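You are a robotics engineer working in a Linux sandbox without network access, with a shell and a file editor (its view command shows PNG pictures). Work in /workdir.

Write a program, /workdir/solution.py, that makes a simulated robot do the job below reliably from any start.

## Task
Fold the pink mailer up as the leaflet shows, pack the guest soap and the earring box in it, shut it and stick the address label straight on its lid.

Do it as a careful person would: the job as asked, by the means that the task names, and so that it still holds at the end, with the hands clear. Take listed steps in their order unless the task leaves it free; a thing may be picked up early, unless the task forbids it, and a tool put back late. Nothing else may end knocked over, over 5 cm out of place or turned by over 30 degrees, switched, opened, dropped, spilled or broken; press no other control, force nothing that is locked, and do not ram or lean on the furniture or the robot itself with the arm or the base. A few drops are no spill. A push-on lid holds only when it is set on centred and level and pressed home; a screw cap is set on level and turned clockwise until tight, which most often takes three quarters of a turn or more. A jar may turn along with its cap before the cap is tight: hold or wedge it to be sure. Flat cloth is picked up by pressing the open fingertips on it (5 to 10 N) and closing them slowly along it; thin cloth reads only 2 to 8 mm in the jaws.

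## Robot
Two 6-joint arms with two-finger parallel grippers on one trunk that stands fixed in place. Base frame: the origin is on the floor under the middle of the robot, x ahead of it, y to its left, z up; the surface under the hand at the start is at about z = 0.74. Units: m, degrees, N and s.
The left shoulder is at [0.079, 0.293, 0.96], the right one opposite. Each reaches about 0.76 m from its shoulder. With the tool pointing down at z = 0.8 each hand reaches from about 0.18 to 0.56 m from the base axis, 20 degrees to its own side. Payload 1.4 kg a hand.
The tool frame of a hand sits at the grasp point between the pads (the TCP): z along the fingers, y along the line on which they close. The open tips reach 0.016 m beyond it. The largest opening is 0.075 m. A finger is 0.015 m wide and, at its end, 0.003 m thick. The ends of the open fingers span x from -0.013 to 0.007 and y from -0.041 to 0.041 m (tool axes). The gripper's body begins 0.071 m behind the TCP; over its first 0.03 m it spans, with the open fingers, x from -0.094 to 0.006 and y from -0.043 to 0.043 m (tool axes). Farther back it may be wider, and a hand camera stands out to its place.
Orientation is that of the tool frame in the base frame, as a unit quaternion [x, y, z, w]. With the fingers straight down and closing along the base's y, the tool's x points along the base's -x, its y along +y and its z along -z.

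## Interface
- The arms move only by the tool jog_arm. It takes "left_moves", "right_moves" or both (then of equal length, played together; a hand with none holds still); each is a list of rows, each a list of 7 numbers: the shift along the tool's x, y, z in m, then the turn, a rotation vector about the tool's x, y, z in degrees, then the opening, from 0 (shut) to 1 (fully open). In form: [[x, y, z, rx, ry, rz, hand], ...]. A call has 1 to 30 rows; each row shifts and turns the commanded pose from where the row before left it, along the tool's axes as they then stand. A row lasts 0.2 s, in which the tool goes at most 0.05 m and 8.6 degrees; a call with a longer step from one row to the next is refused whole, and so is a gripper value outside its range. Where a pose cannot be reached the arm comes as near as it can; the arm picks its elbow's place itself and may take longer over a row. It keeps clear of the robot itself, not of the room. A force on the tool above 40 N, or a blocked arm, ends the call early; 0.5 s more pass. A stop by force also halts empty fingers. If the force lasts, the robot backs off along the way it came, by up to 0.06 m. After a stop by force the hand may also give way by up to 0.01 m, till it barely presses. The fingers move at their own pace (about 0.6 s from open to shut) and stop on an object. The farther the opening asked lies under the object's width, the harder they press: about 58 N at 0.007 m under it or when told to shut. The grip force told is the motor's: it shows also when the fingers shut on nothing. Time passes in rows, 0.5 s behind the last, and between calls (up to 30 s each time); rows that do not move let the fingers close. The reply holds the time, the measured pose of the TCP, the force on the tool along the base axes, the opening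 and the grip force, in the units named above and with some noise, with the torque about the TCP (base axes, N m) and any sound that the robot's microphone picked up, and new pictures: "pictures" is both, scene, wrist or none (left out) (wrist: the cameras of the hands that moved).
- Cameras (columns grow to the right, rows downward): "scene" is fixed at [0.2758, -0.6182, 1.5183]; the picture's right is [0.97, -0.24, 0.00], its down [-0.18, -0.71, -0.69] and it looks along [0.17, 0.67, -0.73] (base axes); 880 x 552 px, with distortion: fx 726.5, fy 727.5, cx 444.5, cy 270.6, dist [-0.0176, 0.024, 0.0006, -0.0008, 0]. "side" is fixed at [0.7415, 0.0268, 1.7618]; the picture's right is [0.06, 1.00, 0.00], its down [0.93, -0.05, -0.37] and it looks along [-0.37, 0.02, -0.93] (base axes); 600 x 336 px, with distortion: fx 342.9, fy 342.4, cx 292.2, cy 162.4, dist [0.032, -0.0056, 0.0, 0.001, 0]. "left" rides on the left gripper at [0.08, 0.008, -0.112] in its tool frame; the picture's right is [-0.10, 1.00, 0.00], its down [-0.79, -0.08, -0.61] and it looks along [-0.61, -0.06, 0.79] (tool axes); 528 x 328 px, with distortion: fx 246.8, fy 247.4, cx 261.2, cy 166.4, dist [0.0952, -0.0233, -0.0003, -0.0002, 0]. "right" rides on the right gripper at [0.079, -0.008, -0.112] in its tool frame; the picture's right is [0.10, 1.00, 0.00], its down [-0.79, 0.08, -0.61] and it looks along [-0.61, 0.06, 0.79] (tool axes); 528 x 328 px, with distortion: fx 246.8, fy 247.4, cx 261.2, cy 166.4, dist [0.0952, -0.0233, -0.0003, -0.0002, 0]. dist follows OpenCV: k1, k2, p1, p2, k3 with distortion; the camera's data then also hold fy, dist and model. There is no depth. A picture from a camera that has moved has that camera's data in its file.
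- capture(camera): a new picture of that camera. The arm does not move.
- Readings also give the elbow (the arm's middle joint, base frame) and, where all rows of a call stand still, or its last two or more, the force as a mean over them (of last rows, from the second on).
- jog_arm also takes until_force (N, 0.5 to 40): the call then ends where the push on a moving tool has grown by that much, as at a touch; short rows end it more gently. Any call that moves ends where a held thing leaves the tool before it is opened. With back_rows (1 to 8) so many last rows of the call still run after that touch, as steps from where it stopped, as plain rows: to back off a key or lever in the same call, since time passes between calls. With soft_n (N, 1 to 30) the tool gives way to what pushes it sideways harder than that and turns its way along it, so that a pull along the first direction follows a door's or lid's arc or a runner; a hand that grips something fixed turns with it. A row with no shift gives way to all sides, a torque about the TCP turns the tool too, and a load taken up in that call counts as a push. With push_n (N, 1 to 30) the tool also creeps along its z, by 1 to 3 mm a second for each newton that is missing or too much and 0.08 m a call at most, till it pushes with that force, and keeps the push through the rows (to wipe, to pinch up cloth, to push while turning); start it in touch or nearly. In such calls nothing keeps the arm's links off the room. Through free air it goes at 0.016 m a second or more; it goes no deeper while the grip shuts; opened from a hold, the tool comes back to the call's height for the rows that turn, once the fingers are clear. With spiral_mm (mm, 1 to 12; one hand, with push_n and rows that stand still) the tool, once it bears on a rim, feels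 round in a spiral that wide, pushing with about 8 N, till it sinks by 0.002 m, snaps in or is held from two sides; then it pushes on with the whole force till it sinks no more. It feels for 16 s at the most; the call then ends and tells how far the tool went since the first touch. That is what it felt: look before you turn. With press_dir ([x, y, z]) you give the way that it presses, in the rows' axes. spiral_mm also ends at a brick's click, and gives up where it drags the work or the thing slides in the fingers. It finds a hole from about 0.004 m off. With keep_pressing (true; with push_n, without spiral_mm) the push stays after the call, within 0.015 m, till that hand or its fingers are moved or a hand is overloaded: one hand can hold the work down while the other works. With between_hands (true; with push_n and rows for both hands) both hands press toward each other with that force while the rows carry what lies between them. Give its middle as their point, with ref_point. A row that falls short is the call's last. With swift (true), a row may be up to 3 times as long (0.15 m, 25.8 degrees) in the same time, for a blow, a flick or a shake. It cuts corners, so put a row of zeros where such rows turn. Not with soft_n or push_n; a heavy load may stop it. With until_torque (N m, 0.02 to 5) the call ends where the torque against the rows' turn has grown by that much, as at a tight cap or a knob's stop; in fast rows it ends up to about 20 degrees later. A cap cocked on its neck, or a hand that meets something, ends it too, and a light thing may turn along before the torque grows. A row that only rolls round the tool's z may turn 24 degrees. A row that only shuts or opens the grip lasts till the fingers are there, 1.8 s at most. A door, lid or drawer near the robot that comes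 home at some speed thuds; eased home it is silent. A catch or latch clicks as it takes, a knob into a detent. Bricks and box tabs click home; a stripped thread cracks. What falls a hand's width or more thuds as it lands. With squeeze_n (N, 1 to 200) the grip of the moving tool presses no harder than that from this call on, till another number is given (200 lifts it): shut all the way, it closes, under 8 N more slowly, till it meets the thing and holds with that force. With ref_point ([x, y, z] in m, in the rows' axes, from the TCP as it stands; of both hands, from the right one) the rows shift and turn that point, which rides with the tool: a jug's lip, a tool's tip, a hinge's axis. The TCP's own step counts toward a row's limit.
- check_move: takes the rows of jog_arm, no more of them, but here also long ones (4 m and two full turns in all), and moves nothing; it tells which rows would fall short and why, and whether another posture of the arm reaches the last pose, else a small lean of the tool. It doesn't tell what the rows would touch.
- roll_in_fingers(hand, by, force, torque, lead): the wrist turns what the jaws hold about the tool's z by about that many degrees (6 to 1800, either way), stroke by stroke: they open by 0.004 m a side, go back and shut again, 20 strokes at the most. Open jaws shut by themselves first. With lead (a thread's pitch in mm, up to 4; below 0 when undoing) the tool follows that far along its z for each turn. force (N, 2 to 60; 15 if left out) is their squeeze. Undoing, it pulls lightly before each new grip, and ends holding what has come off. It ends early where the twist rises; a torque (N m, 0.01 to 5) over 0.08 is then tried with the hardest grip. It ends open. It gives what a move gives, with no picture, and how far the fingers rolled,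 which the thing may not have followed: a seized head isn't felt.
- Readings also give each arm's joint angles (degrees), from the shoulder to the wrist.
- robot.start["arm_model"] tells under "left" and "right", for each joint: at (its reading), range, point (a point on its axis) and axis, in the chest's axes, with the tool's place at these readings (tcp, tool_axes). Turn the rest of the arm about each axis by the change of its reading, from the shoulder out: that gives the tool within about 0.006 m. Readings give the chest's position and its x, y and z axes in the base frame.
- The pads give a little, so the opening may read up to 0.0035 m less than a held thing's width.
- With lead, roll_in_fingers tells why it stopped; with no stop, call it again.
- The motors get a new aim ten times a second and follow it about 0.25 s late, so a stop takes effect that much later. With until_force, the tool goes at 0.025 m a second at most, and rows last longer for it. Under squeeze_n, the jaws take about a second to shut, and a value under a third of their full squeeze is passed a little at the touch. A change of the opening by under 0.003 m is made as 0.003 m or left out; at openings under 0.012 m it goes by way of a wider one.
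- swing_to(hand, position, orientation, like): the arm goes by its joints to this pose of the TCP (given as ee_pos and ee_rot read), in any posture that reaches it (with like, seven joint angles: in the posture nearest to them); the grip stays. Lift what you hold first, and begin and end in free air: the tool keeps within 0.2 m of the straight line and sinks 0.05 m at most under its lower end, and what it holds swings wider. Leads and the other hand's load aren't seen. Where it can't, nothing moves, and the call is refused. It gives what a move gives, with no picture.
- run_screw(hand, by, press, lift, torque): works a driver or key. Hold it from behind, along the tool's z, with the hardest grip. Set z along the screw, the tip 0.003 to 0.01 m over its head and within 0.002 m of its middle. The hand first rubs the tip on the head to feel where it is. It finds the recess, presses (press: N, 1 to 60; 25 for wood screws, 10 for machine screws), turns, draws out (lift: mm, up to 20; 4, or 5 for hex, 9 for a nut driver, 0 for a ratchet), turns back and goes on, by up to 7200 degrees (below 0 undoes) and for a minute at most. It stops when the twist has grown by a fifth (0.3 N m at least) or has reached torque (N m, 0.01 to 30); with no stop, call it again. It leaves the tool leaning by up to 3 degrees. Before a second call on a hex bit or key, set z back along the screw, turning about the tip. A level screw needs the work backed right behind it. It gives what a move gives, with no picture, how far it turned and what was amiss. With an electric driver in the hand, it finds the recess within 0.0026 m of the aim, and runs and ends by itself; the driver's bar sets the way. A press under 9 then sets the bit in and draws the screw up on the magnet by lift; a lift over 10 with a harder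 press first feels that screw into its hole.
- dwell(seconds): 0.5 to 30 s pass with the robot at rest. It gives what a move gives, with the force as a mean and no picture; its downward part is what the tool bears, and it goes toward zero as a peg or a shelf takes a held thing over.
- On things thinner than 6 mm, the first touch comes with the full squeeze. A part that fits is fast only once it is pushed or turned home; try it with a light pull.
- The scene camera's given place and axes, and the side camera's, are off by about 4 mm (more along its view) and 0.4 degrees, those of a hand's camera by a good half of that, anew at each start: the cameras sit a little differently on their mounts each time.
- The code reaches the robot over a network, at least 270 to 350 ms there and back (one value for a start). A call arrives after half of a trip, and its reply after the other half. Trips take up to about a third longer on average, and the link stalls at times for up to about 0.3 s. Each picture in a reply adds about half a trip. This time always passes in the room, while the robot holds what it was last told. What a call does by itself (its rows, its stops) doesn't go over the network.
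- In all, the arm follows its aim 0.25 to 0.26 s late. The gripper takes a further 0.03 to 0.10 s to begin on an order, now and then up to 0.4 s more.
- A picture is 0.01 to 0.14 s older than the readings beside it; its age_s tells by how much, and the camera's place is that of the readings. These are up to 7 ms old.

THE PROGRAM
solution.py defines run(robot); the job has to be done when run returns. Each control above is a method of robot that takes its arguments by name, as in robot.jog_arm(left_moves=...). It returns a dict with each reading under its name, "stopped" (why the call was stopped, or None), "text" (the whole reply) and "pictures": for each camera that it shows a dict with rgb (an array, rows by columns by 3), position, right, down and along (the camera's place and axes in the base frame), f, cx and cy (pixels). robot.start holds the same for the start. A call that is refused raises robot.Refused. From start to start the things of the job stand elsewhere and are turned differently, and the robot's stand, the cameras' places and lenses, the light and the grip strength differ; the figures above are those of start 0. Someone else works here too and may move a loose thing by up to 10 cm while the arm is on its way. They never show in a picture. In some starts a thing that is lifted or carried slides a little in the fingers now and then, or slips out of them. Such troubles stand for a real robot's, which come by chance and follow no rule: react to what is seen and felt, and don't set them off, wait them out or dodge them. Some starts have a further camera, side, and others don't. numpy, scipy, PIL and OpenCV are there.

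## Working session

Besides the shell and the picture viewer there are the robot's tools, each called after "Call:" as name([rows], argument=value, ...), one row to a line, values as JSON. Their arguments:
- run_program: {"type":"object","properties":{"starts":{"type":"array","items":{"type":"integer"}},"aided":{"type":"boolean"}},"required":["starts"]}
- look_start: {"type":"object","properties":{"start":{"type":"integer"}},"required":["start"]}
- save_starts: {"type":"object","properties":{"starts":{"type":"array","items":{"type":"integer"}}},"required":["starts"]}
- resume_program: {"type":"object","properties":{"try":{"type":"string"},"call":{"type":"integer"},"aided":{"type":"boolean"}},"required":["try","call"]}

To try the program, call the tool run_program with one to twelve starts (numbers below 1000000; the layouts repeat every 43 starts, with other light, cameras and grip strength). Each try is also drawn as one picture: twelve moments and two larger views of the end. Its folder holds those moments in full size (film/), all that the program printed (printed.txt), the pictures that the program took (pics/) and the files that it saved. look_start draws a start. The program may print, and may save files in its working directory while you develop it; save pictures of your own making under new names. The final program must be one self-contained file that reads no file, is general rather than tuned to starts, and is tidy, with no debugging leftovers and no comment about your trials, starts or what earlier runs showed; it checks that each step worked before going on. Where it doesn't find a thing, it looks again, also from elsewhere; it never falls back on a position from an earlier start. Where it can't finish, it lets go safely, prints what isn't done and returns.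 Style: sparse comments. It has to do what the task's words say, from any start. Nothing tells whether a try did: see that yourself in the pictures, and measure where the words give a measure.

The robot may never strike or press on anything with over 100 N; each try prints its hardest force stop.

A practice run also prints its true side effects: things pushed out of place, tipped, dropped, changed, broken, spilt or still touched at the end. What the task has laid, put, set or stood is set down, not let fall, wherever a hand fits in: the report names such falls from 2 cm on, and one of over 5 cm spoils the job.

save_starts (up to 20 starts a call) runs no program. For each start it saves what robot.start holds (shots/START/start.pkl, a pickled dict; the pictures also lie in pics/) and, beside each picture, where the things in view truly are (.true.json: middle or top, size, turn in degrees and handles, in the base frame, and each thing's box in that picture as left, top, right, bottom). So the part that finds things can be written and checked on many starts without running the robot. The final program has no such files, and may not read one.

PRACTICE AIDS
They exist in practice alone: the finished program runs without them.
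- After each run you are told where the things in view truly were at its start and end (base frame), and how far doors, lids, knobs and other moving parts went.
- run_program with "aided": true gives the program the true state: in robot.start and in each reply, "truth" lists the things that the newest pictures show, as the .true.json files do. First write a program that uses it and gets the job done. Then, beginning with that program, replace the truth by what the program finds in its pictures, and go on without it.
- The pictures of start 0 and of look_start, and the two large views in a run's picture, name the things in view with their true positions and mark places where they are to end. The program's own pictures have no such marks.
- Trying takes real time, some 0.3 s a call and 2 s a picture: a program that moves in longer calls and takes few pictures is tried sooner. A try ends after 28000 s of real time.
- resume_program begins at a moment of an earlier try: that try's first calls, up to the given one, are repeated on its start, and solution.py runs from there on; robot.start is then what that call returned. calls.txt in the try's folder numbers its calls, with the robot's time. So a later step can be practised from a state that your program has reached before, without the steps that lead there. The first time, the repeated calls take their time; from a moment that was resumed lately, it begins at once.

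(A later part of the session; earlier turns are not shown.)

View /workdir/runs/057_start171/film.png

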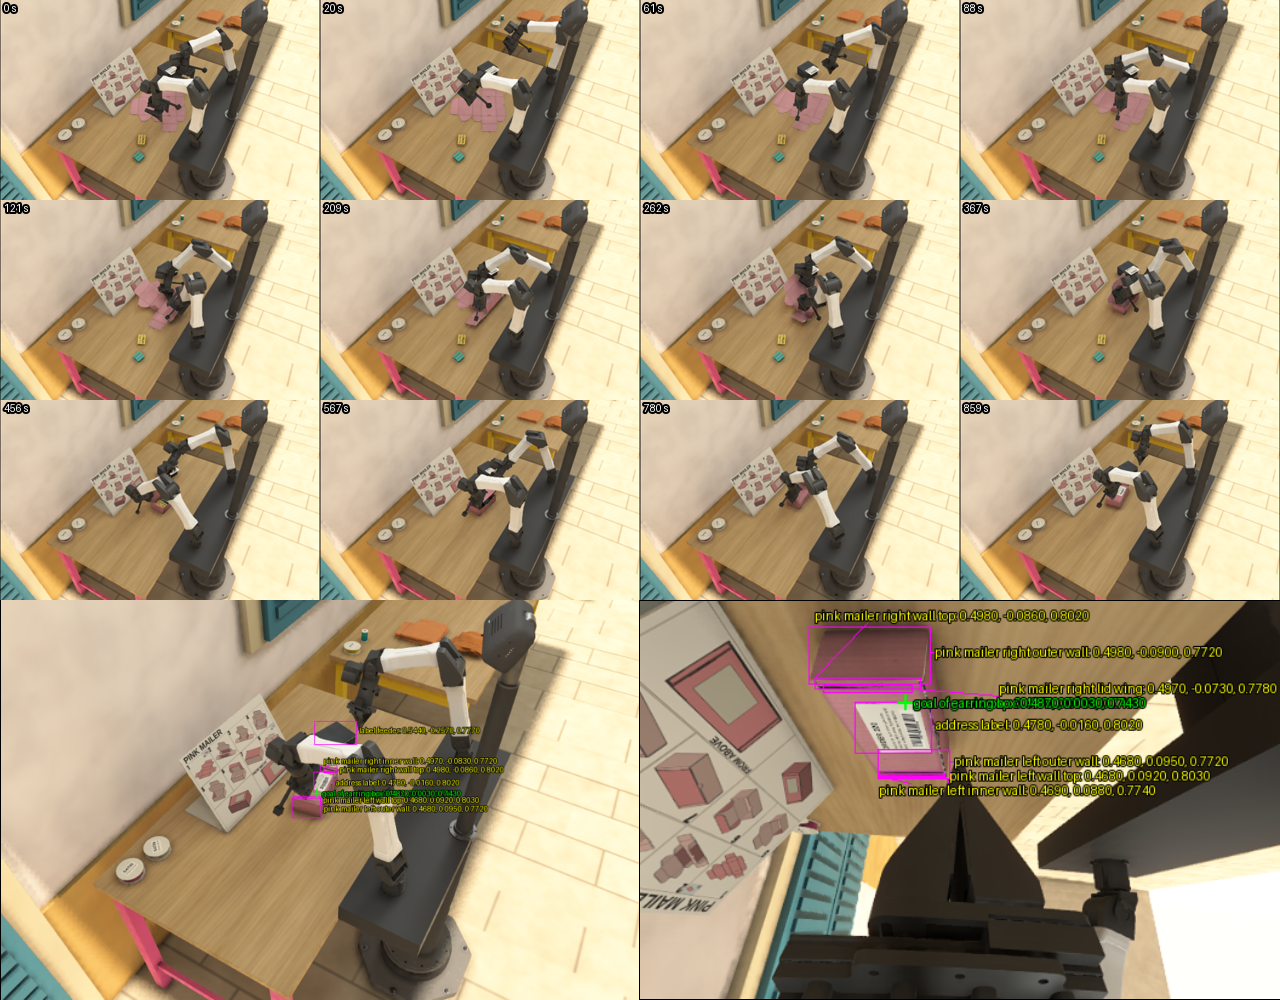

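```bash
cd /workdir; sed -n 1,420p dev/job.py
```

```text
from core import *

FEEDER, LID = 75.0, 64.0
PACK_LEAN = 32
# Width between the jaws, length and height; and places in the mailer.
SIZES = {"guest soap": (45, 70, 18), "earring box": (50, 50, 18), "label": (90, 66, 0)}
PACKING = {"guest soap": (-33, 10, 0), "earring box": (31, 8, 0)}
LID_FLAPS = ("tuck", "left wing", "right wing")


def dotted(*corners):
    return panel_rim(list(corners), 15, 0)[:, 0]


# Places on the flat blank for the fingertips that slide it.
PADS = [vec(s * x, y, CARD) for s in (-1, 1) for x, y in ((190, 0), (113, -78), (108, 165), (50, -82), (45, 238), (113, 78))]
LABEL_PLACE = pose(20 * X)
BOX_RIM = dotted(*rectangle(95, 53))

# For each part of the work: where the blank or a low part of a hand comes, the least x that leaves
# the hands room before the robot's base, and the mailer's turn.
CREASING = np.r_[OUTLINE[::3, 0], dotted((135, -120), (280, -110), (297, -20), (285, 40), (205, 115), (135, 128))], 345, 0
ROLLING = dotted((135, -160), (262, -160), (262, -15), (245, 25), (222, 54), (135, 54)), 390, 0
CLOSING = dotted((93, -52), (240, 30), (235, 70), (200, 88), (93, 88)), 395, -5


class Stroke:
    """Rows for one hand, laid out in the mailer's frame as the path of one fingertip."""

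    def __init__(self, rig, hand, R, side=(0, 0, 0), gap=0.0, frame=None):
        self.rig, self.hand, self.frame = rig, hand, frame
        self.finger = np.sign(np.round(R[:, 1] @ side, 3))
        self.p, self.R, self.gap, self.force = None, R, gap, np.zeros(3)
        self.path, self.gaps, self.forces = [], [], []
        self.floor, self.moment = rig.floor[hand], np.zeros(3)

    @property
    def M(self):
        return self.rig.M if self.frame is None else self.frame

    def tip(self, R, gap):
        return vec(np.clip(-1 - 30 * R[2, 0], -5, 4.5), self.finger * gap / 2, 16)

    def pose(self, p, R, gap):
        return placed(self.M, p + self.floor * Z, R, self.tip(R, gap))

    def add(self, rows):
        self.path += rows
        self.gaps += [self.gap] * len(rows)
        self.forces += [self.force] * len(rows)
        return self

    def arrive(self, p, height=90, step=25.0):
        gap, self.gap, self.p = self.gap, self.rig.gap[self.hand], np.asarray(p, float)
        self.add(self.rig.rise(self.hand, TABLE + height, step))
        self.gap = gap
        start = self.path[-1] if self.path else None
        return self.add(self.rig.cross(self.hand, self.pose(p, self.R, gap), TABLE + height, step, start))

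    def to(self, p=None, R=None, gap=None, force=(0, 0, 0), step=12.0, rows=1, moment=(0, 0, 0)):
        p = self.p if p is None else np.asarray(p, float)
        R, gap = self.R if R is None else R, self.gap if gap is None else gap
        p0, R0, gap0, force0, moment0, turn = self.p, self.R, self.gap, self.force, self.moment, rotvec(R @ self.R.T)
        sizes = np.linalg.norm(p - p0) / step, np.linalg.norm(turn) / 7, abs(gap - gap0) / 20, rows
        arm = self.rig.arms[self.hand]
        bend = arm.joints_for(self.pose(p, R, gap)) - arm.joints_for(self.pose(p0, R0, gap0))
        count = int(np.ceil(max(*sizes, abs(bend[:4]).max() / max(4, step / 3)) - 1e-6))
        for s in np.arange(1, count + 1) / count:
            self.p, self.R = p0 + s * (p - p0), rot(s * turn) @ R0
            self.gap, self.force = gap0 + s * (gap - gap0), force0 + s * (force - force0)
            self.moment, axes = moment0 + s * (moment - moment0), self.M[:3, :3]
            T = self.rig.command(self.hand, self.pose(self.p, self.R, self.gap),
                                 axes @ self.force, self.tip(self.R, self.gap), axes @ self.moment)
            self.add(self.rig.line(self.hand, [T], 45, 8.4, self.path[-1] if self.path else None))
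        return self

    def reached(self):
        return at(inv(self.M) @ self.rig.tool(self.hand), self.tip(self.R, self.gap)) - self.floor * Z

    def touched(self, height):
        """Takes heights from here on from the surface that the fingertip presses on."""
        error = self.reached()[2] - height
        self.floor, self.p = self.floor + error, self.p - error * Z
        sunk = 0.19 * (-self.force[2] - 10)
        self.rig.floor[self.hand] = np.clip((self.rig.floor[self.hand] + self.floor + sunk) / 2, -6, 6)

    def stay(self):
        """Goes on from where the fingertip now is."""
        self.p = self.reached() * (1, 1, 0) + self.p * Z

    def rebase(self, turned=False):
        self.R = self.M[:3, :3].T @ self.rig.tool(self.hand)[:3, :3] if turned else self.R
        self.p = self.reached()
        return self

    def by(self, d, **how):
        return self.to(self.p + d, **how)

    def wait(self, rows):
        return self.to(force=self.force, rows=rows, moment=self.moment)


class Crease:
    """A crease of the flat blank, and the upright plane in which its flap is folded."""

    def __init__(self, origin, inward, length):
        self.origin, self.inward, self.length = vec(*origin, 0), inward, length

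    def point(self, u, z):
        return self.origin + u * self.inward + z * Z

    def along(self, angle):
        return Z * sin(angle) - self.inward * cos(angle)

    def arc(self, angle, radius):
        return self.origin + Z * CARD / 2 + radius * self.along(angle)

    def tilted(self, R, tilt):
        return rot(np.cross(self.inward, Z) * tilt) @ R


def upright(body, lean):
    return facing(leaning((body, lean)), body)


def label_tab(R):
    """Where on the label's free edge a hand with these axes pinches it: at the corner toward its own bulk."""
    return vec(-32 * np.sign(R[0, 2] + 0.8 * R[0, 0]), -22, 0) + 3 * unit(R[:, 2] * (1, 1, 0))


def label_way(R, height):
    """The fingertips at the label's edge, drawn back from it, and lifted clear."""
    p, back = label_tab(R) + (height - 10 * R[2, 2]) * Z, -unit(R[:, 2] * (1, 1, 0))
    return p, p + 32 * back, p + 45 * back + 40 * Z, p + 45 * Z


def side_creases(*hands):
    return [f"{hand} {name}" for hand in hands for name in ("wall", "top", "inner")]


def turned_like(P, like, name):
    """Of a block's poses that look the same, the one nearest to like."""
    turn = wrap(yaw_of(P) - yaw_of(like), 90 if SIZES[name][0] == SIZES[name][1] else 180)
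    return flat_pose(*P[:2, 3], yaw_of(like) + turn)


def on_lid(lid, x, y=196):
    return at(panel_poses({"back": 90, "lid": lid})["lid"], (x, y, 0))


class Job(Rig):
    def __init__(self, robot):
        super().__init__(robot)
        self.angles = dict.fromkeys(NAMES, 0.0)
        self.loose, self.locked, self.things = set(), set(), {}
        self.M = self.work = self.feeder = self.leaflet = self.edge = None
        self.laid, self.doubts = False, []

    def find_blank(self):
        view = self.view("scene")
        grid = table_grid((430, 0), 400, 8, CARD)
        _, M = match_blank(view, grid, range(0, 360, 6))
        T, _, _ = view.fit(inv(view.T) @ M, OUTLINE, (12, 7, 4, 3), [30] * 3 + [2] * 3)
        M = view.T @ T
        ray = M[:3, 3] - view.T[:3, 3]
        self.M = flat_pose(*(M[:3, 3] + ray * (TABLE - M[2, 3]) / ray[2] / 2)[:2], yaw_of(M))
        self.balance("scene", self.M)

    def sight(self, calibration, hand, rough):
        """Adds a hand's picture of the flat blank and of its own fingers to the calibration."""
        view = self.view(hand)
        given = view.T
        calibration.add_fingers(hand, view, self.reading(hand))
        view.T, M = self.camera(hand, view), self.M
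        if rough:
            grid = table_grid(M[:2, 3], 330, 5, CARD)
            _, M = match_blank(view, grid, yaw_of(M) + np.arange(-12, 13, 3))
        reaches = (22, 14, 8, 5, 3, 3) if rough else (12, 7, 4, 3)
        T, info, good = view.fit(inv(view.T) @ M, OUTLINE, reaches, [25] * 3 + [5] * 3)
        if good.sum() > 40:
            calibration.add(hand, self.joints(hand), given, T, info)
        return good.sum() > 40

    def calibrate(self):
        """Returns whether both hands saw the blank well, and in one place."""
        calibration, seen = Calibration(self.arms), dict.fromkeys(HANDS, 0)
        calibration.new_place(self.M, (7, 7, 0.6))
        centre = flat_pose(np.clip(self.M[0, 3], 380, 500), np.clip(self.M[1, 3], -70, 70), -90)
        for k, (p, lean, body) in enumerate((
                ((170, -40, 170), [], (-0.8, 0.6)),
                ((175, 40, 110), [(-X, 15)], (-1, -0.4)),
                ((120, -110, 110), [(-X, 30)], (0, 1)),
                ((175, -20, 100), [(Y, 30)], (-1, 0.1)))):
            paths = {}
            for h, s in SIDE.items():
                flip = vec(s, 1, 1)
                R = facing(leaning(*lean) * flip, vec(*body, 0) * flip)
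                paths[h] = self.cross(h, self.eased(h, placed(centre, p * flip, R)), TABLE + 100)
            self.play(paths, dict.fromkeys(HANDS, OPEN), rest=1, pictures="wrist")
            for h in HANDS:
                seen[h] += self.sight(calibration, h, rough=not seen[h])
            self.M = calibration.solve()
            for h in HANDS:
                if seen[h] and h not in self.tints:
                    self.balance(h, self.M)
        return min(seen.values()) > 2 and np.mean(calibration.misfit) < 40

    def track(self, sights, unsure, starts=()):
        tracker = Tracker(sights, self.M, self.angles, self.loose)
        if starts:
            tracker.search(starts)
        return tracker.follow(unsure), tracker

    def locate(self, *unsure, free=False):
        """Brings the mailer's place and angles up to date. The creases named may stand at any angle."""
        self.loose |= set(unsure)
        sights = lambda: [Sight(self.look(hand), (1, 0.3) if free else (2, 0.8)) for hand in HANDS]
        fits = [self.track(sights(), unsure)]
        best = lambda: max(fits, key=lambda fit: fit[0])
        if best()[0] < 0.58:
            self.reply["pictures"] = {}
            fits += [self.track(sights(), unsure, starts) for starts in ((), [self.M])]
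        if best()[0] < 0.58 and free:
            starts = [self.M @ pose(R=rot(Z * turn)) for turn in (0, 45, -45, 110, -110, 180)]
            fits += [self.track(sights(), NAMES), self.track(sights() + [Sight(self.look("scene"), (5, 0.5))], unsure, starts)]
        self.share, tracker = best()
        if self.share > (0.35 if free else 0.48):
            self.M, self.angles = tracker.M, dict(zip(NAMES, tracker.angles))
            self.loose |= {name for name, leeway in zip(NAMES, tracker.leeway) if leeway > 2}
        elif free:
            raise Trouble("the mailer is not to be seen")

    def watch(self, *strokes, unsure=(), **options):
        self.run(*strokes, pictures="wrist", **options)
        self.locate(*unsure)

    def rock(self, up):
        """Expects the base to rock up on the back crease, as when the back wall is pinned, or to lie flat."""
        bend = self.angles["base"] + self.angles["back"]
        self.angles.update(base=bend * up, back=bend * (not up))

    def run(self, *strokes, **options):
        paths = {s.hand: s.path for s in strokes}
        gaps = {s.hand: [self.gap[s.hand]] + s.gaps for s in strokes}
        for s in strokes:
            s.path, s.gaps, s.forces = [], [], []
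        return self.play(paths, gaps, **options)

    def pin(self, hand, p, force=9, height=100, lean=25, tilt=8, heading=0, above=14, down=True):
        """Shut fingers, leaning away from the other hand, that press on the card."""
        inward = -SIDE[hand] * X
        R = facing(leaning((inward, lean), (Y, tilt)), inward * cos(heading) + Y * sin(heading))
        p = vec(*p, CARD)[:3]
        high = pose(Z * above) @ placed(self.M, p, R)
        R = self.M[:3, :3].T @ self.eased(hand, high)[:3, :3]
        stroke = Stroke(self, hand, R).arrive(p + (above - CARD) * Z, height)
        return stroke.to(p, step=6).to(force=-Z * force, rows=2) if down else stroke

    def aside(self, hand):
        """Takes a hand, with shut fingers, to where it is out of the way and sees the whole mailer."""
        s = SIDE[hand]
        if self.angles["back"] > 60:
            p, R = (s * 185, -72, 195), upright(-s * X, 30)
        else:
            p, R = (s * 205, -40, 165), upright(vec(-s * cos(25), sin(25), 0), 22)
        for share in (0, 0.35, 0.7, 1):
            square = flat_pose(*(self.M[:2, 3] + share * (vec(400, 0) - self.M[:2, 3])), -90)
            try:
                axes = square[:3, :3].T @ self.eased(hand, placed(square, p, R))[:3, :3]
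                stroke = Stroke(self, hand, axes, gap=self.gap[hand], frame=square).arrive(p, 120)
                break
            except Unreachable:
                if share == 1:
                    raise
        stroke.gap = 0
        return stroke.wait(1 + int(self.gap[hand] / 40))

    def retreat(self):
        holding = {hand: self.width(hand) + 22 for hand in HANDS if self.gap[hand] < self.width(hand) - 1.5}
        if holding:
            self.play({}, holding, rest=2, squeeze_n=200)
        for tries_left in (2, 1, 0):
            try:
                self.run(*(self.aside(hand) for hand in HANDS), pictures="wrist", squeeze_n=200)
                break
            except Blocked:
                if not tries_left:
                    raise
        for hand in HANDS:
            drift = offset(inv(self.aim[hand]) @ self.reading(hand))
            if np.linalg.norm(drift[:3]) > 9 or np.linalg.norm(drift[3:]) > 3:
                self.aim[hand] = self.reading(hand)
                self.adrift.add(hand)
        self.settle()

    def clear(self, *unsure):
        self.retreat()
        self.locate(*unsure, *self.loose & {"base", "back"}, free=True)

    def stance(self, hand, crease, body, lean, *keys):
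        """Tool axes for work on a crease: leaning along it no more than it takes to reach the keys (u, z, tilt)."""
        for lean in range(lean, 40, 3):
            R = upright(body, lean)
            if self.reaches(hand, *(placed(self.M, crease.point(u, z), crease.tilted(R, tilt)) for u, z, tilt in keys)):
                return R
        raise Unreachable("a flap is out of reach")

    def catch(self, hand, crease, R, pin, push=6):
        """Sets one fingertip on the table and lets it slide up against a flat flap's cut edge."""
        length = crease.length
        stroke = Stroke(self, hand, crease.tilted(R, 4), -crease.inward, OPEN)
        stroke.arrive(crease.point(-length - 6, 10), 70).to(crease.point(-length - 6, -2), force=-7 * Z, step=5)
        self.run(stroke.wait(1))
        stroke.touched(0)
        stroke.to(crease.point(-length, 0), force=push * crease.inward - 7 * Z, rows=2)
        stroke.to(force=push * crease.inward - Z, rows=5)
        self.brace(pin, stroke)
        return stroke

    def brace(self, pin, stroke, share=0.6):
        """Lets the pinning hand lean against the stroke's push, row by row."""
        for force in stroke.forces[len(pin.path):]:
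            pin.to(force=pin.force * Z - share * force * (1, 1, 0), rows=1, step=200)

    def chase(self, stroke, pin, most, within=6):
        """Pushes harder while the fingertip, measured from the pinning one, lags behind its goal."""
        for _ in range(3):
            ahead = unit(stroke.force * (1, 1, 0))
            lag = (stroke.p - stroke.reached() - pin.p + pin.reached()) @ ahead
            force = stroke.force + 0.25 * lag * ahead
            if lag < within or np.linalg.norm(stroke.force[:2]) > most - 0.5:
                return
            force[:2] *= min(1, most / np.linalg.norm(force[:2]))
            self.brace(pin, stroke.to(force=force, rows=2).wait(1), 0.8)
            self.run(stroke, pin)

    def carry(self, stroke, pin, crease, R, keys):
        """Takes a flap through the keys: angle, radius less its length, tilt, opening, thrust along it, push across it."""
        for angle, short, tilt, gap, thrust, push in keys:
            force = push * crease.along(angle + 90) - thrust * crease.along(angle)
            stroke.to(crease.arc(angle, crease.length - short) - Z, crease.tilted(R, tilt), gap, force, step=18)
        self.brace(pin, stroke)

    def let_up(self, stroke, pin, crease, start=155):
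        for angle in range(start, 60, -20):
            stroke.to(crease.arc(angle, crease.length - 8), step=20)
        stroke.to(crease.arc(70, crease.length + 25), step=20)
        self.brace(pin, stroke)
        self.run(stroke, pin)

    def fold_back_ear(self, hand, thrust=10):
        s = SIDE[hand]
        crease = Crease((s * 90, 76), -s * X, 49)
        R = self.stance(hand, crease, Y, 3, (30, 50, 0), (60, 5, 20))
        pin = self.pin(OTHER[hand], (-s * 46, 82), 20, lean=30)
        self.watch(pin, self.aside(hand))
        pin.stay()
        pin.touched(CARD)
        if self.angles[hand + " back ear"] < 12:
            stroke = self.catch(hand, crease, R, pin)
            self.carry(stroke, pin, crease, R, [(angle, 0, 4, OPEN, share * thrust, 1)
                                                for angle, share in ((8, 0.8), (20, 1), (35, 1), (50, 0.8))])
            self.carry(stroke, pin, crease, R, ((68, 0, 6, 55, 5, 2), (88, 4, 12, 35, 3, 2)))
        else:
            stroke = Stroke(self, hand, crease.tilted(R, 20), -crease.inward, 35).arrive(crease.point(-58, 4), 70)
            self.carry(stroke, pin, crease, R, [(angle, short, 20, 35, 0, 1) for angle, short in ((4, 4), (20, 7), (45, 10), (68, 10), (88, 10))])
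        self.run(stroke, pin)
        self.carry(stroke, pin, crease, R, [(angle, 10, 20, 25, 0, push) for angle, push in ((108, 2), (130, 3), (150, 3), (171, 7))])
        self.run(stroke, pin)
        self.angles[hand + " back ear"] = 90
        self.let_up(stroke, pin, crease)

    def crease_back(self, hand):
        """Bends the back wall up once, so that the base rocks off the table when that wall is pressed down."""
        stroke, lean = self.take_back_ear(hand, 0, (34, 31), 0)
        self.haul(self.work, stroke)
        turn = 62 - lean
        self.turn_back(stroke, turn)
        self.run(stroke)
        self.turn_back(stroke, -0.55 * turn, 3)
        self.angles.update(base=18, back=0)
        self.run(stroke.to(gap=36).wait(1).by(vec(0, -15, 55), step=25))

    def scoop(self, hand, crease, R, u, z, tilt=29):
        """Slides one open finger down past a raised edge at (u, z) and in under it."""
        slope = sin(tilt) / cos(tilt)
        stroke = Stroke(self, hand, crease.tilted(R, tilt), -crease.inward, OPEN)
        stroke.arrive(crease.point(u - 12 - 10 * slope, z + 10), 125)
        stroke.to(crease.point(u - 9 + (z - 8) * slope, 8), step=15)
        return stroke.to(crease.point(u + 3 + (z - 8) * slope, 8))

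    def fold_front(self, hand):
        """Gets a finger under the front wall while the base is rocked up, then folds the wall right over."""
        s = SIDE[hand]
        crease, R = Crease((s * 40, -51.5), Y, 60.5), upright(-s * X, 26)
        on_base = lambda: self.pin(OTHER[hand], (-s * 30, 21), 22, 50, lean=33, tilt=-4, heading=35, above=26)
        raised = self.angles["front"] > 25
        pin = on_base() if raised else self.pin(OTHER[hand], (-s * 25, 84), 12, lean=32, tilt=-4, heading=30, above=28)
        self.rock(not raised)
        self.watch(pin, self.aside(hand))
        pin.stay()
        _, y, z = at(self.in_panel("front"), (0, -112, 0))
        stroke = self.scoop(hand, crease, R, y + 51.5, min(z, 60))
        self.run(stroke)
        if not raised:
            pin = on_base()
            self.rock(False)
            self.angles["front"] = 12
            self.watch(pin, unsure=["front"])
            pin.stay()
        self.carry(stroke, pin, crease, R, (
            (34, 16, 28, OPEN, 0, 4), (56, 14, 28, 65, 0, 5), (76, 14, 24, 50, 0, 6),
            (94, 13, 21, 38, 0, 6), (112, 13, 21, 30, 0, 6)))
        self.run(stroke, pin)
        self.chase(stroke, pin, 10)
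        self.angles["front"] = 95
        self.locate("front")
        if self.angles["front"] < 70:
            raise Trouble("the front wall did not come up")
        pin.stay()
```

```bash
cd /workdir; sed -n 420,860p dev/job.py
```

```text
        pin.stay()
        self.carry(stroke, pin, crease, R, ((134, 10, 21, 25, 0, 7), (143, 10, 21, 25, 0, 11)))
        self.run(stroke.wait(1), pin.to(force=-19 * Z, rows=2))
        self.run(stroke.rebase().to(force=20 * crease.along(240), rows=3).wait(2))
        # A crease sets the more, the farther and the longer it is bent.
        _, y, z = stroke.reached()
        bend = 180 - np.degrees(np.arctan2(z - CARD, y + 51.5))
        self.reply = self.robot.dwell(seconds=float(np.interp(bend, (147, 151, 156, 162), (28, 16, 9, 4))))
        ears = np.interp(bend, (147, 162), (-12, -44))
        self.angles.update({"front": 87, "left front ear": ears, "right front ear": ears})
        self.let_up(stroke, pin, crease, 135)

    def crease_side(self, hand):
        """Gets a finger under the end of a side flap while the base is rocked up, and bends the flap up."""
        s = SIDE[hand]
        self.rock(True)
        self.watch(self.pin(OTHER[hand], (-s * 30, 84), 14, 110, lean=18, tilt=-3, heading=10, above=30), self.aside(hand))
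        base, flap = self.in_panel("base"), Crease((s * 93.3, -30), -s * X, 128)
        _, y, z = at(base, flap.origin)
        crease = Crease((s * 93.3, y), -s * X, 128)
        lean, tilt = (10, 20) if self.intrusion(at(self.M, (s * 285, 0, 0))) > -24 else (3, 29)
        R = self.stance(hand, crease, Y, lean, (-130, 8, tilt))
        stroke = self.scoop(hand, crease, R, -128, z + 128 * sin(self.angles[hand + " wall"]), tilt)
        for angle, radius in ((2, 112), (14, 110), (28, 110), (42, 110), (55, 110), (67, 110), (78, 110)):
            stroke.to(at(base, flap.arc(angle, radius)), force=1.5 * flap.along(angle + 90), step=22)
        self.run(stroke)
        self.angles[hand + " wall"] = 34
        self.run(stroke.to(at(base, flap.arc(56, 116)), step=25).to(at(base, flap.arc(46, 160)), step=22))

    def fold_front_ear(self, hand):
        s = SIDE[hand]
        if self.angles[OTHER[hand] + " front ear"] > 45:
            pin = self.pin(OTHER[hand], (-s * 48, 20), 17, lean=27, above=22)
        else:
            # The fingers' taper keeps the wall from leaning in, where its ear would catch on the side flap.
            pin = self.pin(OTHER[hand], (-s * 55, 12), 0, lean=32, tilt=0, above=30, down=False)
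            pin.to((-s * 55, 12, 10), step=10).to((-s * 55, -34, 10)).to((-s * 55, -34, CARD)).to(force=-17 * Z, rows=2)
        self.rock(False)
        self.watch(pin, self.aside(hand))
        lean = max(0.0, 58 * cos(self.angles["front"]))
        key = lambda x, y, z, tilt, gap: ((s * x, y, z), rot(X * tilt) @ upright(-s * X, 28), gap)
        way = [key(120, -97 - lean, 17, 12, 0), key(128, -78, 16, 14, 0), key(134, -56, 16, 18, 0), key(130, -36, 17, 18, 0),
               key(118, -22, 22, 14, 42 + lean), key(97, -16, 26, 6, 42 + lean / 2), key(75, -22, 28, 0, 35),
               key(62, -34, 28, 0, 22)]
        stroke = Stroke(self, hand, way[0][1], Y).arrive(way[0][0])
        for k in way[1:]:
            stroke.to(*k)
        self.run(stroke.to(*key(58, -48, 28, 0, 4)).wait(1))
        self.angles[hand + " front ear"] = 92
        for p, R, gap in way[:3:-1]:
            stroke.to(p, R, gap + 3, step=18)
        self.run(stroke.by(Z * 65, step=30))

    def take_back_ear(self, hand, angle, spot, lean):
        """Pinches a back ear at a spot (along the wall, off the wall) while the back wall stands at that angle."""
        p = at(panel_poses({"back": angle})["back"], (SIDE[hand] * 88.5, 51.5 + spot[0], spot[1]))
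        while lean < 20 and not self.reaches(hand, *(placed(M, p + 40 * Z, upright(Y, lean)) for M in (self.M, self.work))):
            lean += 2
        stroke = Stroke(self, hand, upright(Y, lean), gap=36).arrive(p, 115)
        self.run(stroke.to(gap=0).wait(1), squeeze_n=200)
        return stroke, lean

    def astray(self, goal, shift, turn):
        d = inv(self.M) @ goal
        return np.linalg.norm(d[:2, 3]) > shift or abs(yaw_of(d)) > turn

    def haul(self, goal, *strokes):
        """Slides the mailer to the goal by what the strokes' fingers hold."""
        for _ in range(2):
            if self.astray(goal, 10, 3):
                T = inv(self.M) @ goal
                for stroke in strokes:
                    stroke.to(at(T, stroke.p), T[:3, :3] @ stroke.R, force=-2 * Z, step=14).wait(1)
                self.M = goal
                self.watch(*strokes)
                for stroke in strokes:
                    stroke.rebase(True)

    def square(self):
        hand = "right" if self.angles["right back ear"] > 70 else "left"
        stroke, _ = self.take_back_ear(hand, self.angles["back"], (34, 31), 0)
        self.haul(self.work, stroke)
        self.run(stroke.to(gap=36).wait(1).by(vec(0, -10, 55), step=25))

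    def turn_back(self, stroke, by, steps=10, force=3):
        T = about(vec(0, 51.5, CARD / 2), X * by / steps)
        for _ in range(steps):
            stroke.to(at(T, stroke.p), T[:3, :3] @ stroke.R, force=-force * Z)

    def trim_back(self, stroke):
        """Leaves the lid leaning back a little, so that its wings stay clear of the side flaps."""
        for _ in range(4):
            lack = 85.5 - self.angles["back"] - np.clip(self.angles["lid"], -2, 5)
            if abs(lack) < 1.3:
                return
            self.turn_back(stroke, np.clip(1.2 * lack, -8, 15), 2, 14)
            self.angles["back"] += np.clip(lack, -6, 12)
            self.watch(stroke.wait(1))

    def raise_back(self, hand):
        """Turns the back wall up by its ears, hand over hand; this hand ends holding it down."""
        angle = self.angles["back"] * (self.angles["back"] > 28)
        first, lean = self.take_back_ear(OTHER[hand], angle, (34, 31), 0)
        if not angle:
            self.haul(self.work, first)
        turn = max(0, 56 - lean - angle)
        self.turn_back(first, turn)
        self.angles.update(base=0, back=angle + turn)
        self.watch(first, unsure=["back"])
        second, _ = self.take_back_ear(hand, self.angles["back"], (38, 27), 4)
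        self.haul(self.place_for(*ROLLING), first.rebase(True), second)
        self.run(first.to(gap=36).wait(1).by(vec(0, -12, 50), step=25))
        self.turn_back(second, 91 - self.angles["back"])
        self.angles["back"] = 86
        self.watch(second.to(force=-14 * Z, rows=2), self.aside(OTHER[hand]), unsure=["back", "lid"])
        if self.angles["back"] < 84:
            self.turn_back(second, min(20, 93 - self.angles["back"]))
            self.angles["back"] = 86
        self.watch(second.to(force=-16 * Z, rows=2).wait(1))
        return second

    def trim_front(self, hand):
        """Nudges the front wall upright, so that its ears leave room for the side walls' tops."""
        s = SIDE[hand]
        for force in (1.5, 3, 5):
            stroke = Stroke(self, hand, rot(X * 24) @ upright(-s * X, 25)).arrive((s * 40, -78, 46), 80)
            self.run(stroke.to((s * 40, -53, 46), force=force * Y, step=7).wait(2))
            self.watch(stroke.to((s * 40, -80, 52), step=10).by(vec(s * 40, 0, 50), step=25))
            if self.angles["front"] > 86:
                return

    def roll_side(self, hand):
        """Scoops a side flap up and turns its inner wall over the ears, down into the box."""
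        s = SIDE[hand]
        crease, R = Crease((s * 93.3, 18), -s * X, 61), upright(Y, 48)
        low, self.clicks = np.clip(self.angles[hand + " wall"] - 9, 4, 40), 0
        stroke = Stroke(self, hand, crease.tilted(R, 42), crease.inward).arrive(crease.arc(low, 146), 125)
        self.run(stroke.to(crease.arc(low, 112)))
        for angle, radius, gap in ((25, 110, 0), (40, 110, 0), (54, 108, 10), (68, 103, 30), (82, 98, 50), (94, 95, 62)):
            if angle > low:
                stroke.to(crease.arc(angle, radius), gap=gap, step=16)
        self.run(stroke.to(crease.point(24, 92), gap=70).to(crease.point(40, 78), crease.tilted(R, 40), 70))
        for u, z, tilt, gap in ((50, 57, 24, 63), (49, 36, 10, 56), (40, 25, 2, 46), (29, 22, 0, 35)):
            stroke.to(crease.point(u, z), crease.tilted(R, tilt), gap)
        self.run(stroke, squeeze_n=200)
        self.angles.update(zip(side_creases(hand), (89, 84, 94)))
        self.watch(stroke.to(crease.point(21, 21) - 4 * Y, upright(Y, 44), 25, rows=2).wait(1), unsure=[hand + " wall"])
        if self.angles[hand + " wall"] < 72 and not self.clicks:
            raise Trouble("a side wall did not come up")
        stroke.p, stroke.finger = stroke.p + s * X * stroke.gap / 2, 0
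        return stroke

    def side_bend(self, hand):
        return sum(self.angles[name] for name in side_creases(hand))

    def astride_side(self, hand):
        """Sets the fingers astride a side, rolling it first unless it already hangs in the box."""
        if self.angles[hand + " wall"] < 60 or self.side_bend(hand) < 215:
            return self.roll_side(hand)
        s, self.clicks = SIDE[hand], 0
        stroke = Stroke(self, hand, upright(Y, 44), gap=62).arrive((s * 90, 0, 85), 125)
        self.run(stroke.to((s * 90, 14, 45)).to((s * 88, 14, 21), gap=25).wait(1))
        return stroke

    def shut_on_side(self, stroke, squeeze, force=4):
        stroke.gap = 0
        stroke.to(stroke.p * (0, 1, 1) + SIDE[stroke.hand] * 90 * X).wait(2)
        self.run(stroke.to(force=-force * Z, rows=2).wait(2), squeeze_n=squeeze)
        return self.clicks

    def stroke_side(self, stroke, squeeze, roll):
        """Strokes down with a light pinch, which draws the inner wall along till its tab clicks home."""
        s = SIDE[stroke.hand]
        self.run(stroke.to(rows=2).wait(2), squeeze_n=squeeze)
        R = rot(-s * roll * Y) @ stroke.R
        for force in (1.1 * squeeze, 1.1 * squeeze + 5):
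            stroke.by(-5 * Z, R=R, force=-force * Z, moment=-s * Y * 0.04 * squeeze * (roll > 0), rows=4)
            self.run(stroke.wait(1))
        stroke.rebase(True).R = rot(s * roll * Y) @ stroke.R
        self.run(stroke.to(force=-10 * Z, rows=2).wait(2), squeeze_n=200)
        return self.clicks

    def lock_side(self, stroke, roll=0):
        """Pinches the two walls of a side together and strokes down, till the tab clicks into its slot."""
        pinch, squeeze = ((14, 4), 14) if roll else ((200, 10), 10)
        if self.shut_on_side(stroke, *pinch) or stroke.hand in self.locked or self.stroke_side(stroke, squeeze, roll):
            self.locked.add(stroke.hand)

    def relock_side(self, stroke, roll=0):
        if stroke.hand not in self.locked:
            self.clicks = 0
            stroke.to(rows=1).to(gap=21).wait(2).to((SIDE[stroke.hand] * 87, 14, 32 if roll else 21), upright(Y, 44), step=8)
            self.run(stroke.wait(1))
            self.lock_side(stroke, roll)

    def let_go(self, stroke, gap=30):
        stroke.to(rows=1).to(gap=gap).wait(1)
        self.run(stroke.by(vec(0, -16, 75), step=25))

    def first_side(self):
        hold = self.raise_back("right")
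        self.trim_front("left")
        self.trim_back(hold.rebase(True))
        stroke = self.roll_side("left")
        self.lock_side(stroke)
        if not self.locked:
            self.turn_back(hold, -3, 2, 16)
            self.run(hold.wait(1))
            self.relock_side(stroke)
        self.let_go(hold)
        return stroke

    def build_walls(self):
        hand = max(HANDS, key=self.side_bend)
        if self.side_bend(hand) < 215 or self.angles["back"] < 78:
            first = self.first_side()
        else:
            first = self.astride_side(hand)
            self.lock_side(first)
        self.locate()
        second = self.astride_side(OTHER[first.hand])
        self.lock_side(second)
        for roll, stroke in itertools.product((0, 7, 0), (second, first)):
            self.relock_side(stroke, roll)
        self.locate()
        if len(self.locked) == 2:
            self.haul(self.place_for(*CLOSING), first.rebase(True), second.rebase(True))
        for stroke in (first, second):
            self.let_go(stroke, 24 if stroke.hand in self.locked else 50)

    def in_panel(self, name):
        return panel_poses(self.angles)[name]

    def lid_axes(self, hand, lean):
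        """Tool axes that close across the standing lid, with the fingers leaning in from the hand's side."""
        s = SIDE[hand]
        return self.in_panel("lid")[:3, :3] @ facing(vec(-s * sin(lean), -cos(lean), 0), vec(-s, 1, 0))

    def hold_lid(self, hand):
        """Pinches the standing lid from the side. Returns the stroke and its way out."""
        s, F, wing = SIDE[hand], self.in_panel("lid"), self.angles[hand + " wing"]
        if wing > 40:
            return self.fold_wing(hand, None)
        bulge = 45 * sin(max(wing, 0))
        way = [(at(F, (s * x, y, 1.5 + share * bulge / 2)), self.lid_axes(hand, lean), 44 + share * bulge)
               for x, y, lean, share in ((152, 200, 48, 1), (108, 168, 52, 1), (64, 154, 68, 0))]
        stroke = Stroke(self, hand, way[0][1], gap=way[0][2]).arrive(way[0][0], 140)
        stroke.to(*way[1], step=20).to(*way[2], step=20)
        self.watch(stroke.to(gap=0).wait(1), squeeze_n=200)
        return stroke, [(None, None, 40), *way[1::-1]]

    def flap_keys(self, hand, hinge, out, lean, radius):
        """For a flap of the standing lid: its direction at an angle, and the key of a fingertip that sweeps it."""
        F = self.in_panel("lid")
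        along = lambda angle: F[:3, :3] @ (out * cos(angle) + Z * sin(angle))

        def key(angle, more=0, gap=0):
            R = rot(X * np.interp(angle, (-12, 70), (18, 0))) @ self.lid_axes(hand, np.interp(angle, (75, 140), (50, lean)))
            return at(F, (*hinge, CARD / 2)) + (radius + more) * along(angle), R, gap

        return along, key

    def leave(self, stroke, way):
        for key in way:
            stroke.to(*key, step=18)
        self.run(stroke)
        self.angles[stroke.hand + " wing"] = min(self.angles[stroke.hand + " wing"], 93)

    def fold_tuck(self):
        holder, way_out = self.hold_lid("left")
        along, key = self.flap_keys("right", (30, 212.1), Y, 55, 36)
        push = 4.5 if self.angles["tuck"] < 12 else 3
        p, R, _ = key(-24, 56)
        stroke = Stroke(self, "right", R).arrive(p, 110).wait(1).to(*key(-38, 10), step=18)
        for angle, more, share in ((-14, 0, 0.3), (6, -1, 0.6), (28, 0, 0.9), (48, 3, 1)):
            stroke.to(*key(angle, more), force=share * push * along(90))
        self.brace(holder, stroke.wait(1), 0.7)
        self.angles["tuck"] = 40
        self.watch(stroke, holder, unsure=["tuck"])
        if self.angles["tuck"] < 22:
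            self.chase(stroke, holder, 11)
        for angle in (68, 90, 112):
            stroke.to(*key(angle, 1), force=push * along(angle + 90))
        self.brace(holder, stroke.wait(1), 0.7)
        self.run(stroke, holder)
        self.angles["tuck"] = 62
        self.run(stroke.to(*key(100)).to(*key(70, 6), step=18).to(*key(28, 46), step=18), holder.to(rows=2))
        self.leave(holder, way_out)

    def fold_wing(self, hand, holder):
        """Sweeps a wing over and pinches it flat to the lid. Returns the stroke and its way out."""
        s, others = SIDE[hand], [holder] if holder else []
        for push in (1.2, 3):
            along, key = self.flap_keys(hand, (s * 82.1, 156), s * X, 70, 32)
            p, R, _ = key(-24, 44)
            stroke = Stroke(self, hand, R, along(90)).arrive(p, 110).to(*key(-36, 8), step=18)
            for angle, more, gap, share in ((-12, 0, 0, 0.3), (8, -1, 18, 0.6), (30, 0, 34, 0.9), (51, 1, 50, 1)):
                stroke.to(*key(angle, more, gap), force=share * push * along(90))
            for angle, gap, share in ((72, 56, 0.8), (92, 58, 0.5), (110, 56, 0.2), (125, 48, 0)):
                stroke.to(*key(angle, 1, gap), force=push * (share * along(90) - (1 - share) * along(0)))
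            for other in others:
                self.brace(other, stroke, 0.8)
            self.run(stroke, *others)
            stroke.to(*key(150, 0, 24)).gap = 0
            self.run(stroke.to(*key(175), rows=2).wait(2), *(other.to(rows=2) for other in others), squeeze_n=200)
            way_out = [key(*k) for k in ((140, 0, 32), (105, 4, 46), (70, 10, 52), (28, 50, 52))]
            if self.width(hand) > 4.2:
                self.angles[hand + " wing"] = 175
                self.loose.discard(hand + " wing")
                return stroke, way_out
            self.leave(stroke, way_out)
        raise Trouble("a wing did not fold")

    def fold_wings(self):
        hands = [hand for hand in HANDS[::-1] if self.angles[hand + " wing"] < 78]
        holder, way_out = self.hold_lid(OTHER[hands[0]])
        for hand in hands:
            folder = self.fold_wing(hand, holder)
            self.leave(holder, way_out)
            holder, way_out = folder
            self.locate()
        self.leave(holder, way_out)

    def pin_wall(self, hand):
        """Shut fingers, leaning away from the lid's way, that press on the top of a side wall."""
        s = SIDE[hand]
        stroke = Stroke(self, hand, facing(leaning((-s * X, 32), (Y, 15)), Y)).arrive((s * 99, -30, 86), 120)
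        self.watch(stroke.to((s * 87, -30, 76)).wait(1), self.aside(OTHER[hand]), squeeze_n=200)
        for _ in range(2):
            miss = np.clip(vec(s * 87, 0, 0) - stroke.reached(), -5, 5) * X
            self.run(stroke.to(vec(s * 87, -30, LID - 5) + miss, step=6).wait(1))
            self.run(stroke.rebase().to(force=-16 * Z - s * 0.5 * X, rows=2).wait(1))
            if stroke.reached()[2] > LID - 11:
                return stroke
            self.watch(stroke.to(rows=1).to((s * 87, -30, 76), step=8).wait(1))
        raise Trouble("the fingers slid off a side wall")

    def open_lid(self, hand):
        """Pushes a lid that has sunk with its tuck flap outside back up, by that flap's edge."""
        s, pin = SIDE[hand], self.pin_wall(OTHER[hand])
        lid = Crease((s * -20, 51.5), Y, 100)
        _, y, z = at(self.in_panel("tuck"), (0, 267, 0)) - lid.point(0, LID)
        radius, start = np.hypot(y, z), np.degrees(np.arctan2(z, -y))
        edge = lambda angle, radius: lid.arc(max(angle, 8), radius) + (LID - 12) * Z
        stroke = Stroke(self, hand, upright(-s * X, 25)).arrive(edge(start, radius) - 20 * Y, 190)
        stroke.to(edge(start, radius)).to(edge(start + 3, min(radius - 8, 116)), force=2 * Y, step=6)
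        for angle in np.linspace(start + 8, min(114 - self.lid_angle(), 88), 6):
            stroke.to(edge(angle, 116), force=2 * Y)
        self.run(stroke.wait(4))
        self.angles.update(lid=12, tuck=68)
        self.run(stroke.by(vec(0, -35, 10)).by(vec(0, -35, 20), step=20), pin.to(force=pin.force * Z, rows=2))
        self.run(pin.to(rows=2).by(vec(-s * 20, 0, 20)))

    def shut_lid(self, hand):
        """Pinches lid and tuck flap together and steers the flap in behind the front wall."""
        s, R = SIDE[hand], upright(-SIDE[hand] * X, 38)
        pin = self.pin_wall(OTHER[hand])
        lid0, tuck0 = self.lid_angle(), np.clip(self.angles["tuck"], 45, 90)

        def key(lid, tuck, gap, radius=38, share=1):
            """The front finger on the flap, with the force that both creases need."""
            tilt, F = rot(X * max(0, lid - 32, -1.3 * lid)), panel_poses({"back": 90, "lid": lid, "tuck": tuck})["tuck"]
            push = 4 * max(0, tuck - tuck0) / radius
            drag = (4 * min(lid - lid0, 12 + 0.45 * lid) - push * (radius + 100 * cos(tuck))) / (100 * sin(tuck))
            force = share * F[:3, :3] @ (push * Z + max(drag, -0.5 * push) * Y)
            return at(F, (-s * 30, 212.1 + radius, 0)) + tilt[:, 1] * gap / 2, tilt @ R, gap, force

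        p, axes, *_ = key(lid0, tuck0, 56, 33)
        stroke = Stroke(self, hand, axes, gap=56).arrive(p + 30 * Z, 205).wait(1).to(p)
        stroke.to(*key(lid0, max(80, tuck0), 56, 34), step=8).to(*key(lid0, 100, 56, 36), step=8)
        self.angles.update(lid=self.angles["lid"] + 6, tuck=108)
        self.watch(stroke.to(*key(lid0 + 3, 118, 56), step=8).wait(1), unsure=["lid", "tuck"])
        if self.angles["tuck"] < 78:
            self.run(stroke.by(50 * Z))
            raise Trouble("the finger missed the tuck flap")
        for angle in np.linspace(lid0 + 6, 30, 5):
            stroke.to(*key(angle, 118, 56))
        self.brace(pin, stroke.wait(1), 0.5)
        self.run(stroke, pin)
        stroke.gap = 0
        for angle, rows in ((30, 5), (36, 1), (42, 1), (48, 1), (53, 1), (58, 1), (62, 1), (67, 2)):
            p, axes, _, force = key(angle, 114, 42, share=0.5)
            stroke.to(p, axes, 0, force, step=9, rows=rows)
        self.brace(pin, stroke.wait(1), 0.5)
        self.run(stroke, pin, squeeze_n=9)
        self.angles.update(lid=72, tuck=102)
        stroke.rebase(True).gap = self.width(hand)
        self.run(stroke.to(gap=stroke.gap + 14, rows=2).wait(1).by(-45 * stroke.R[:, 2], step=15), pin.to(force=pin.force * Z, rows=2))
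        self.run(pin.to(rows=2).by(vec(-s * 20, 0, 20)))

    def press_lid(self):
        """Presses a lid whose flaps are in home along its front edge, with both hands, till its crease has set."""
        lid = min(90, self.lid_angle())
        pins = [self.pin(hand, on_lid(lid, 52 * s), 0, 130, lean=33, tilt=0, above=22, down=False) for hand, s in SIDE.items()]
        self.run(*pins, squeeze_n=200)
        for pin in pins:
            for angle in np.linspace(lid, 90, 4):
                pin.to(on_lid(angle, 52 * SIDE[pin.hand]), force=-3 * Z, step=8)
        self.run(*(pin.wait(1) for pin in pins))
        self.run(*(pin.rebase().to(force=-14 * Z, rows=4).wait(2) for pin in pins))
        self.reply = self.robot.dwell(seconds=20)
        self.angles.update(lid=89, tuck=92)
        self.run(*(pin.to(rows=2).by(15 * Z, step=5).by(40 * Z, step=20) for pin in pins))

    def lid_angle(self):
        return self.angles["lid"] + self.angles["back"] - 90

    def tucked(self):
        return self.lid_angle() > 62 and (self.lid_angle() > 70 or self.angles["tuck"] > 88)

    def close_lid(self):
        if self.tucked():
            self.press_lid()
        elif self.lid_angle() > 22:
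            self.open_lid("left")
        else:
            self.keep_box()
            self.shut_lid("left")

    def grips(self, name, leans, skews=(0,)):
        """Frames on a thing (the jaws close along X) and leans with which the left hand reaches it."""
        width, length, _ = SIZES[name]
        others = [P[:3, 3] for other, P in self.things.items() if other != name]
        for skew, lean in itertools.product(skews, leans):
            frames = [self.things[name] @ pose(R=rot(Z * (turn + skew))) for turn in range(0, 360, 90 if width == length else 180)]
            crowding = lambda F: sum(max(0, 50 - np.linalg.norm(at(F, (x, 4, 0)) - p)) for p in others for x in (-42, 42))
            for F in sorted(frames, key=lambda F: abs(wrap(yaw_of(F) + 120)) + 8 * crowding(F)):
                if self.reaches("left", *(placed(F, (0, 4, z), upright(Y, lean)) for z in (6, 60)), room=10):
                    yield F, lean

    def take(self, name, leans, skews=(0,)):
        """Picks a thing up a little. Returns the stroke and the hand's lean."""
        score, near = 0, False
        for _ in range(4):
            F, lean = next(self.grips(name, leans, skews), (None, None))
            if F is None:
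                raise Unreachable(f"the {name} is out of reach")
            stroke = Stroke(self, "left", upright(Y, lean), gap=OPEN, frame=F).arrive((0, 4, 42), 42 if score > 0.5 else 100)
            self.run(stroke.wait(1), pictures="wrist", squeeze_n=200)
            before = self.things[name]
            score, P = find_block([self.look("left")], name, SIZES[name], 0, before[:2, 3], 110)
```

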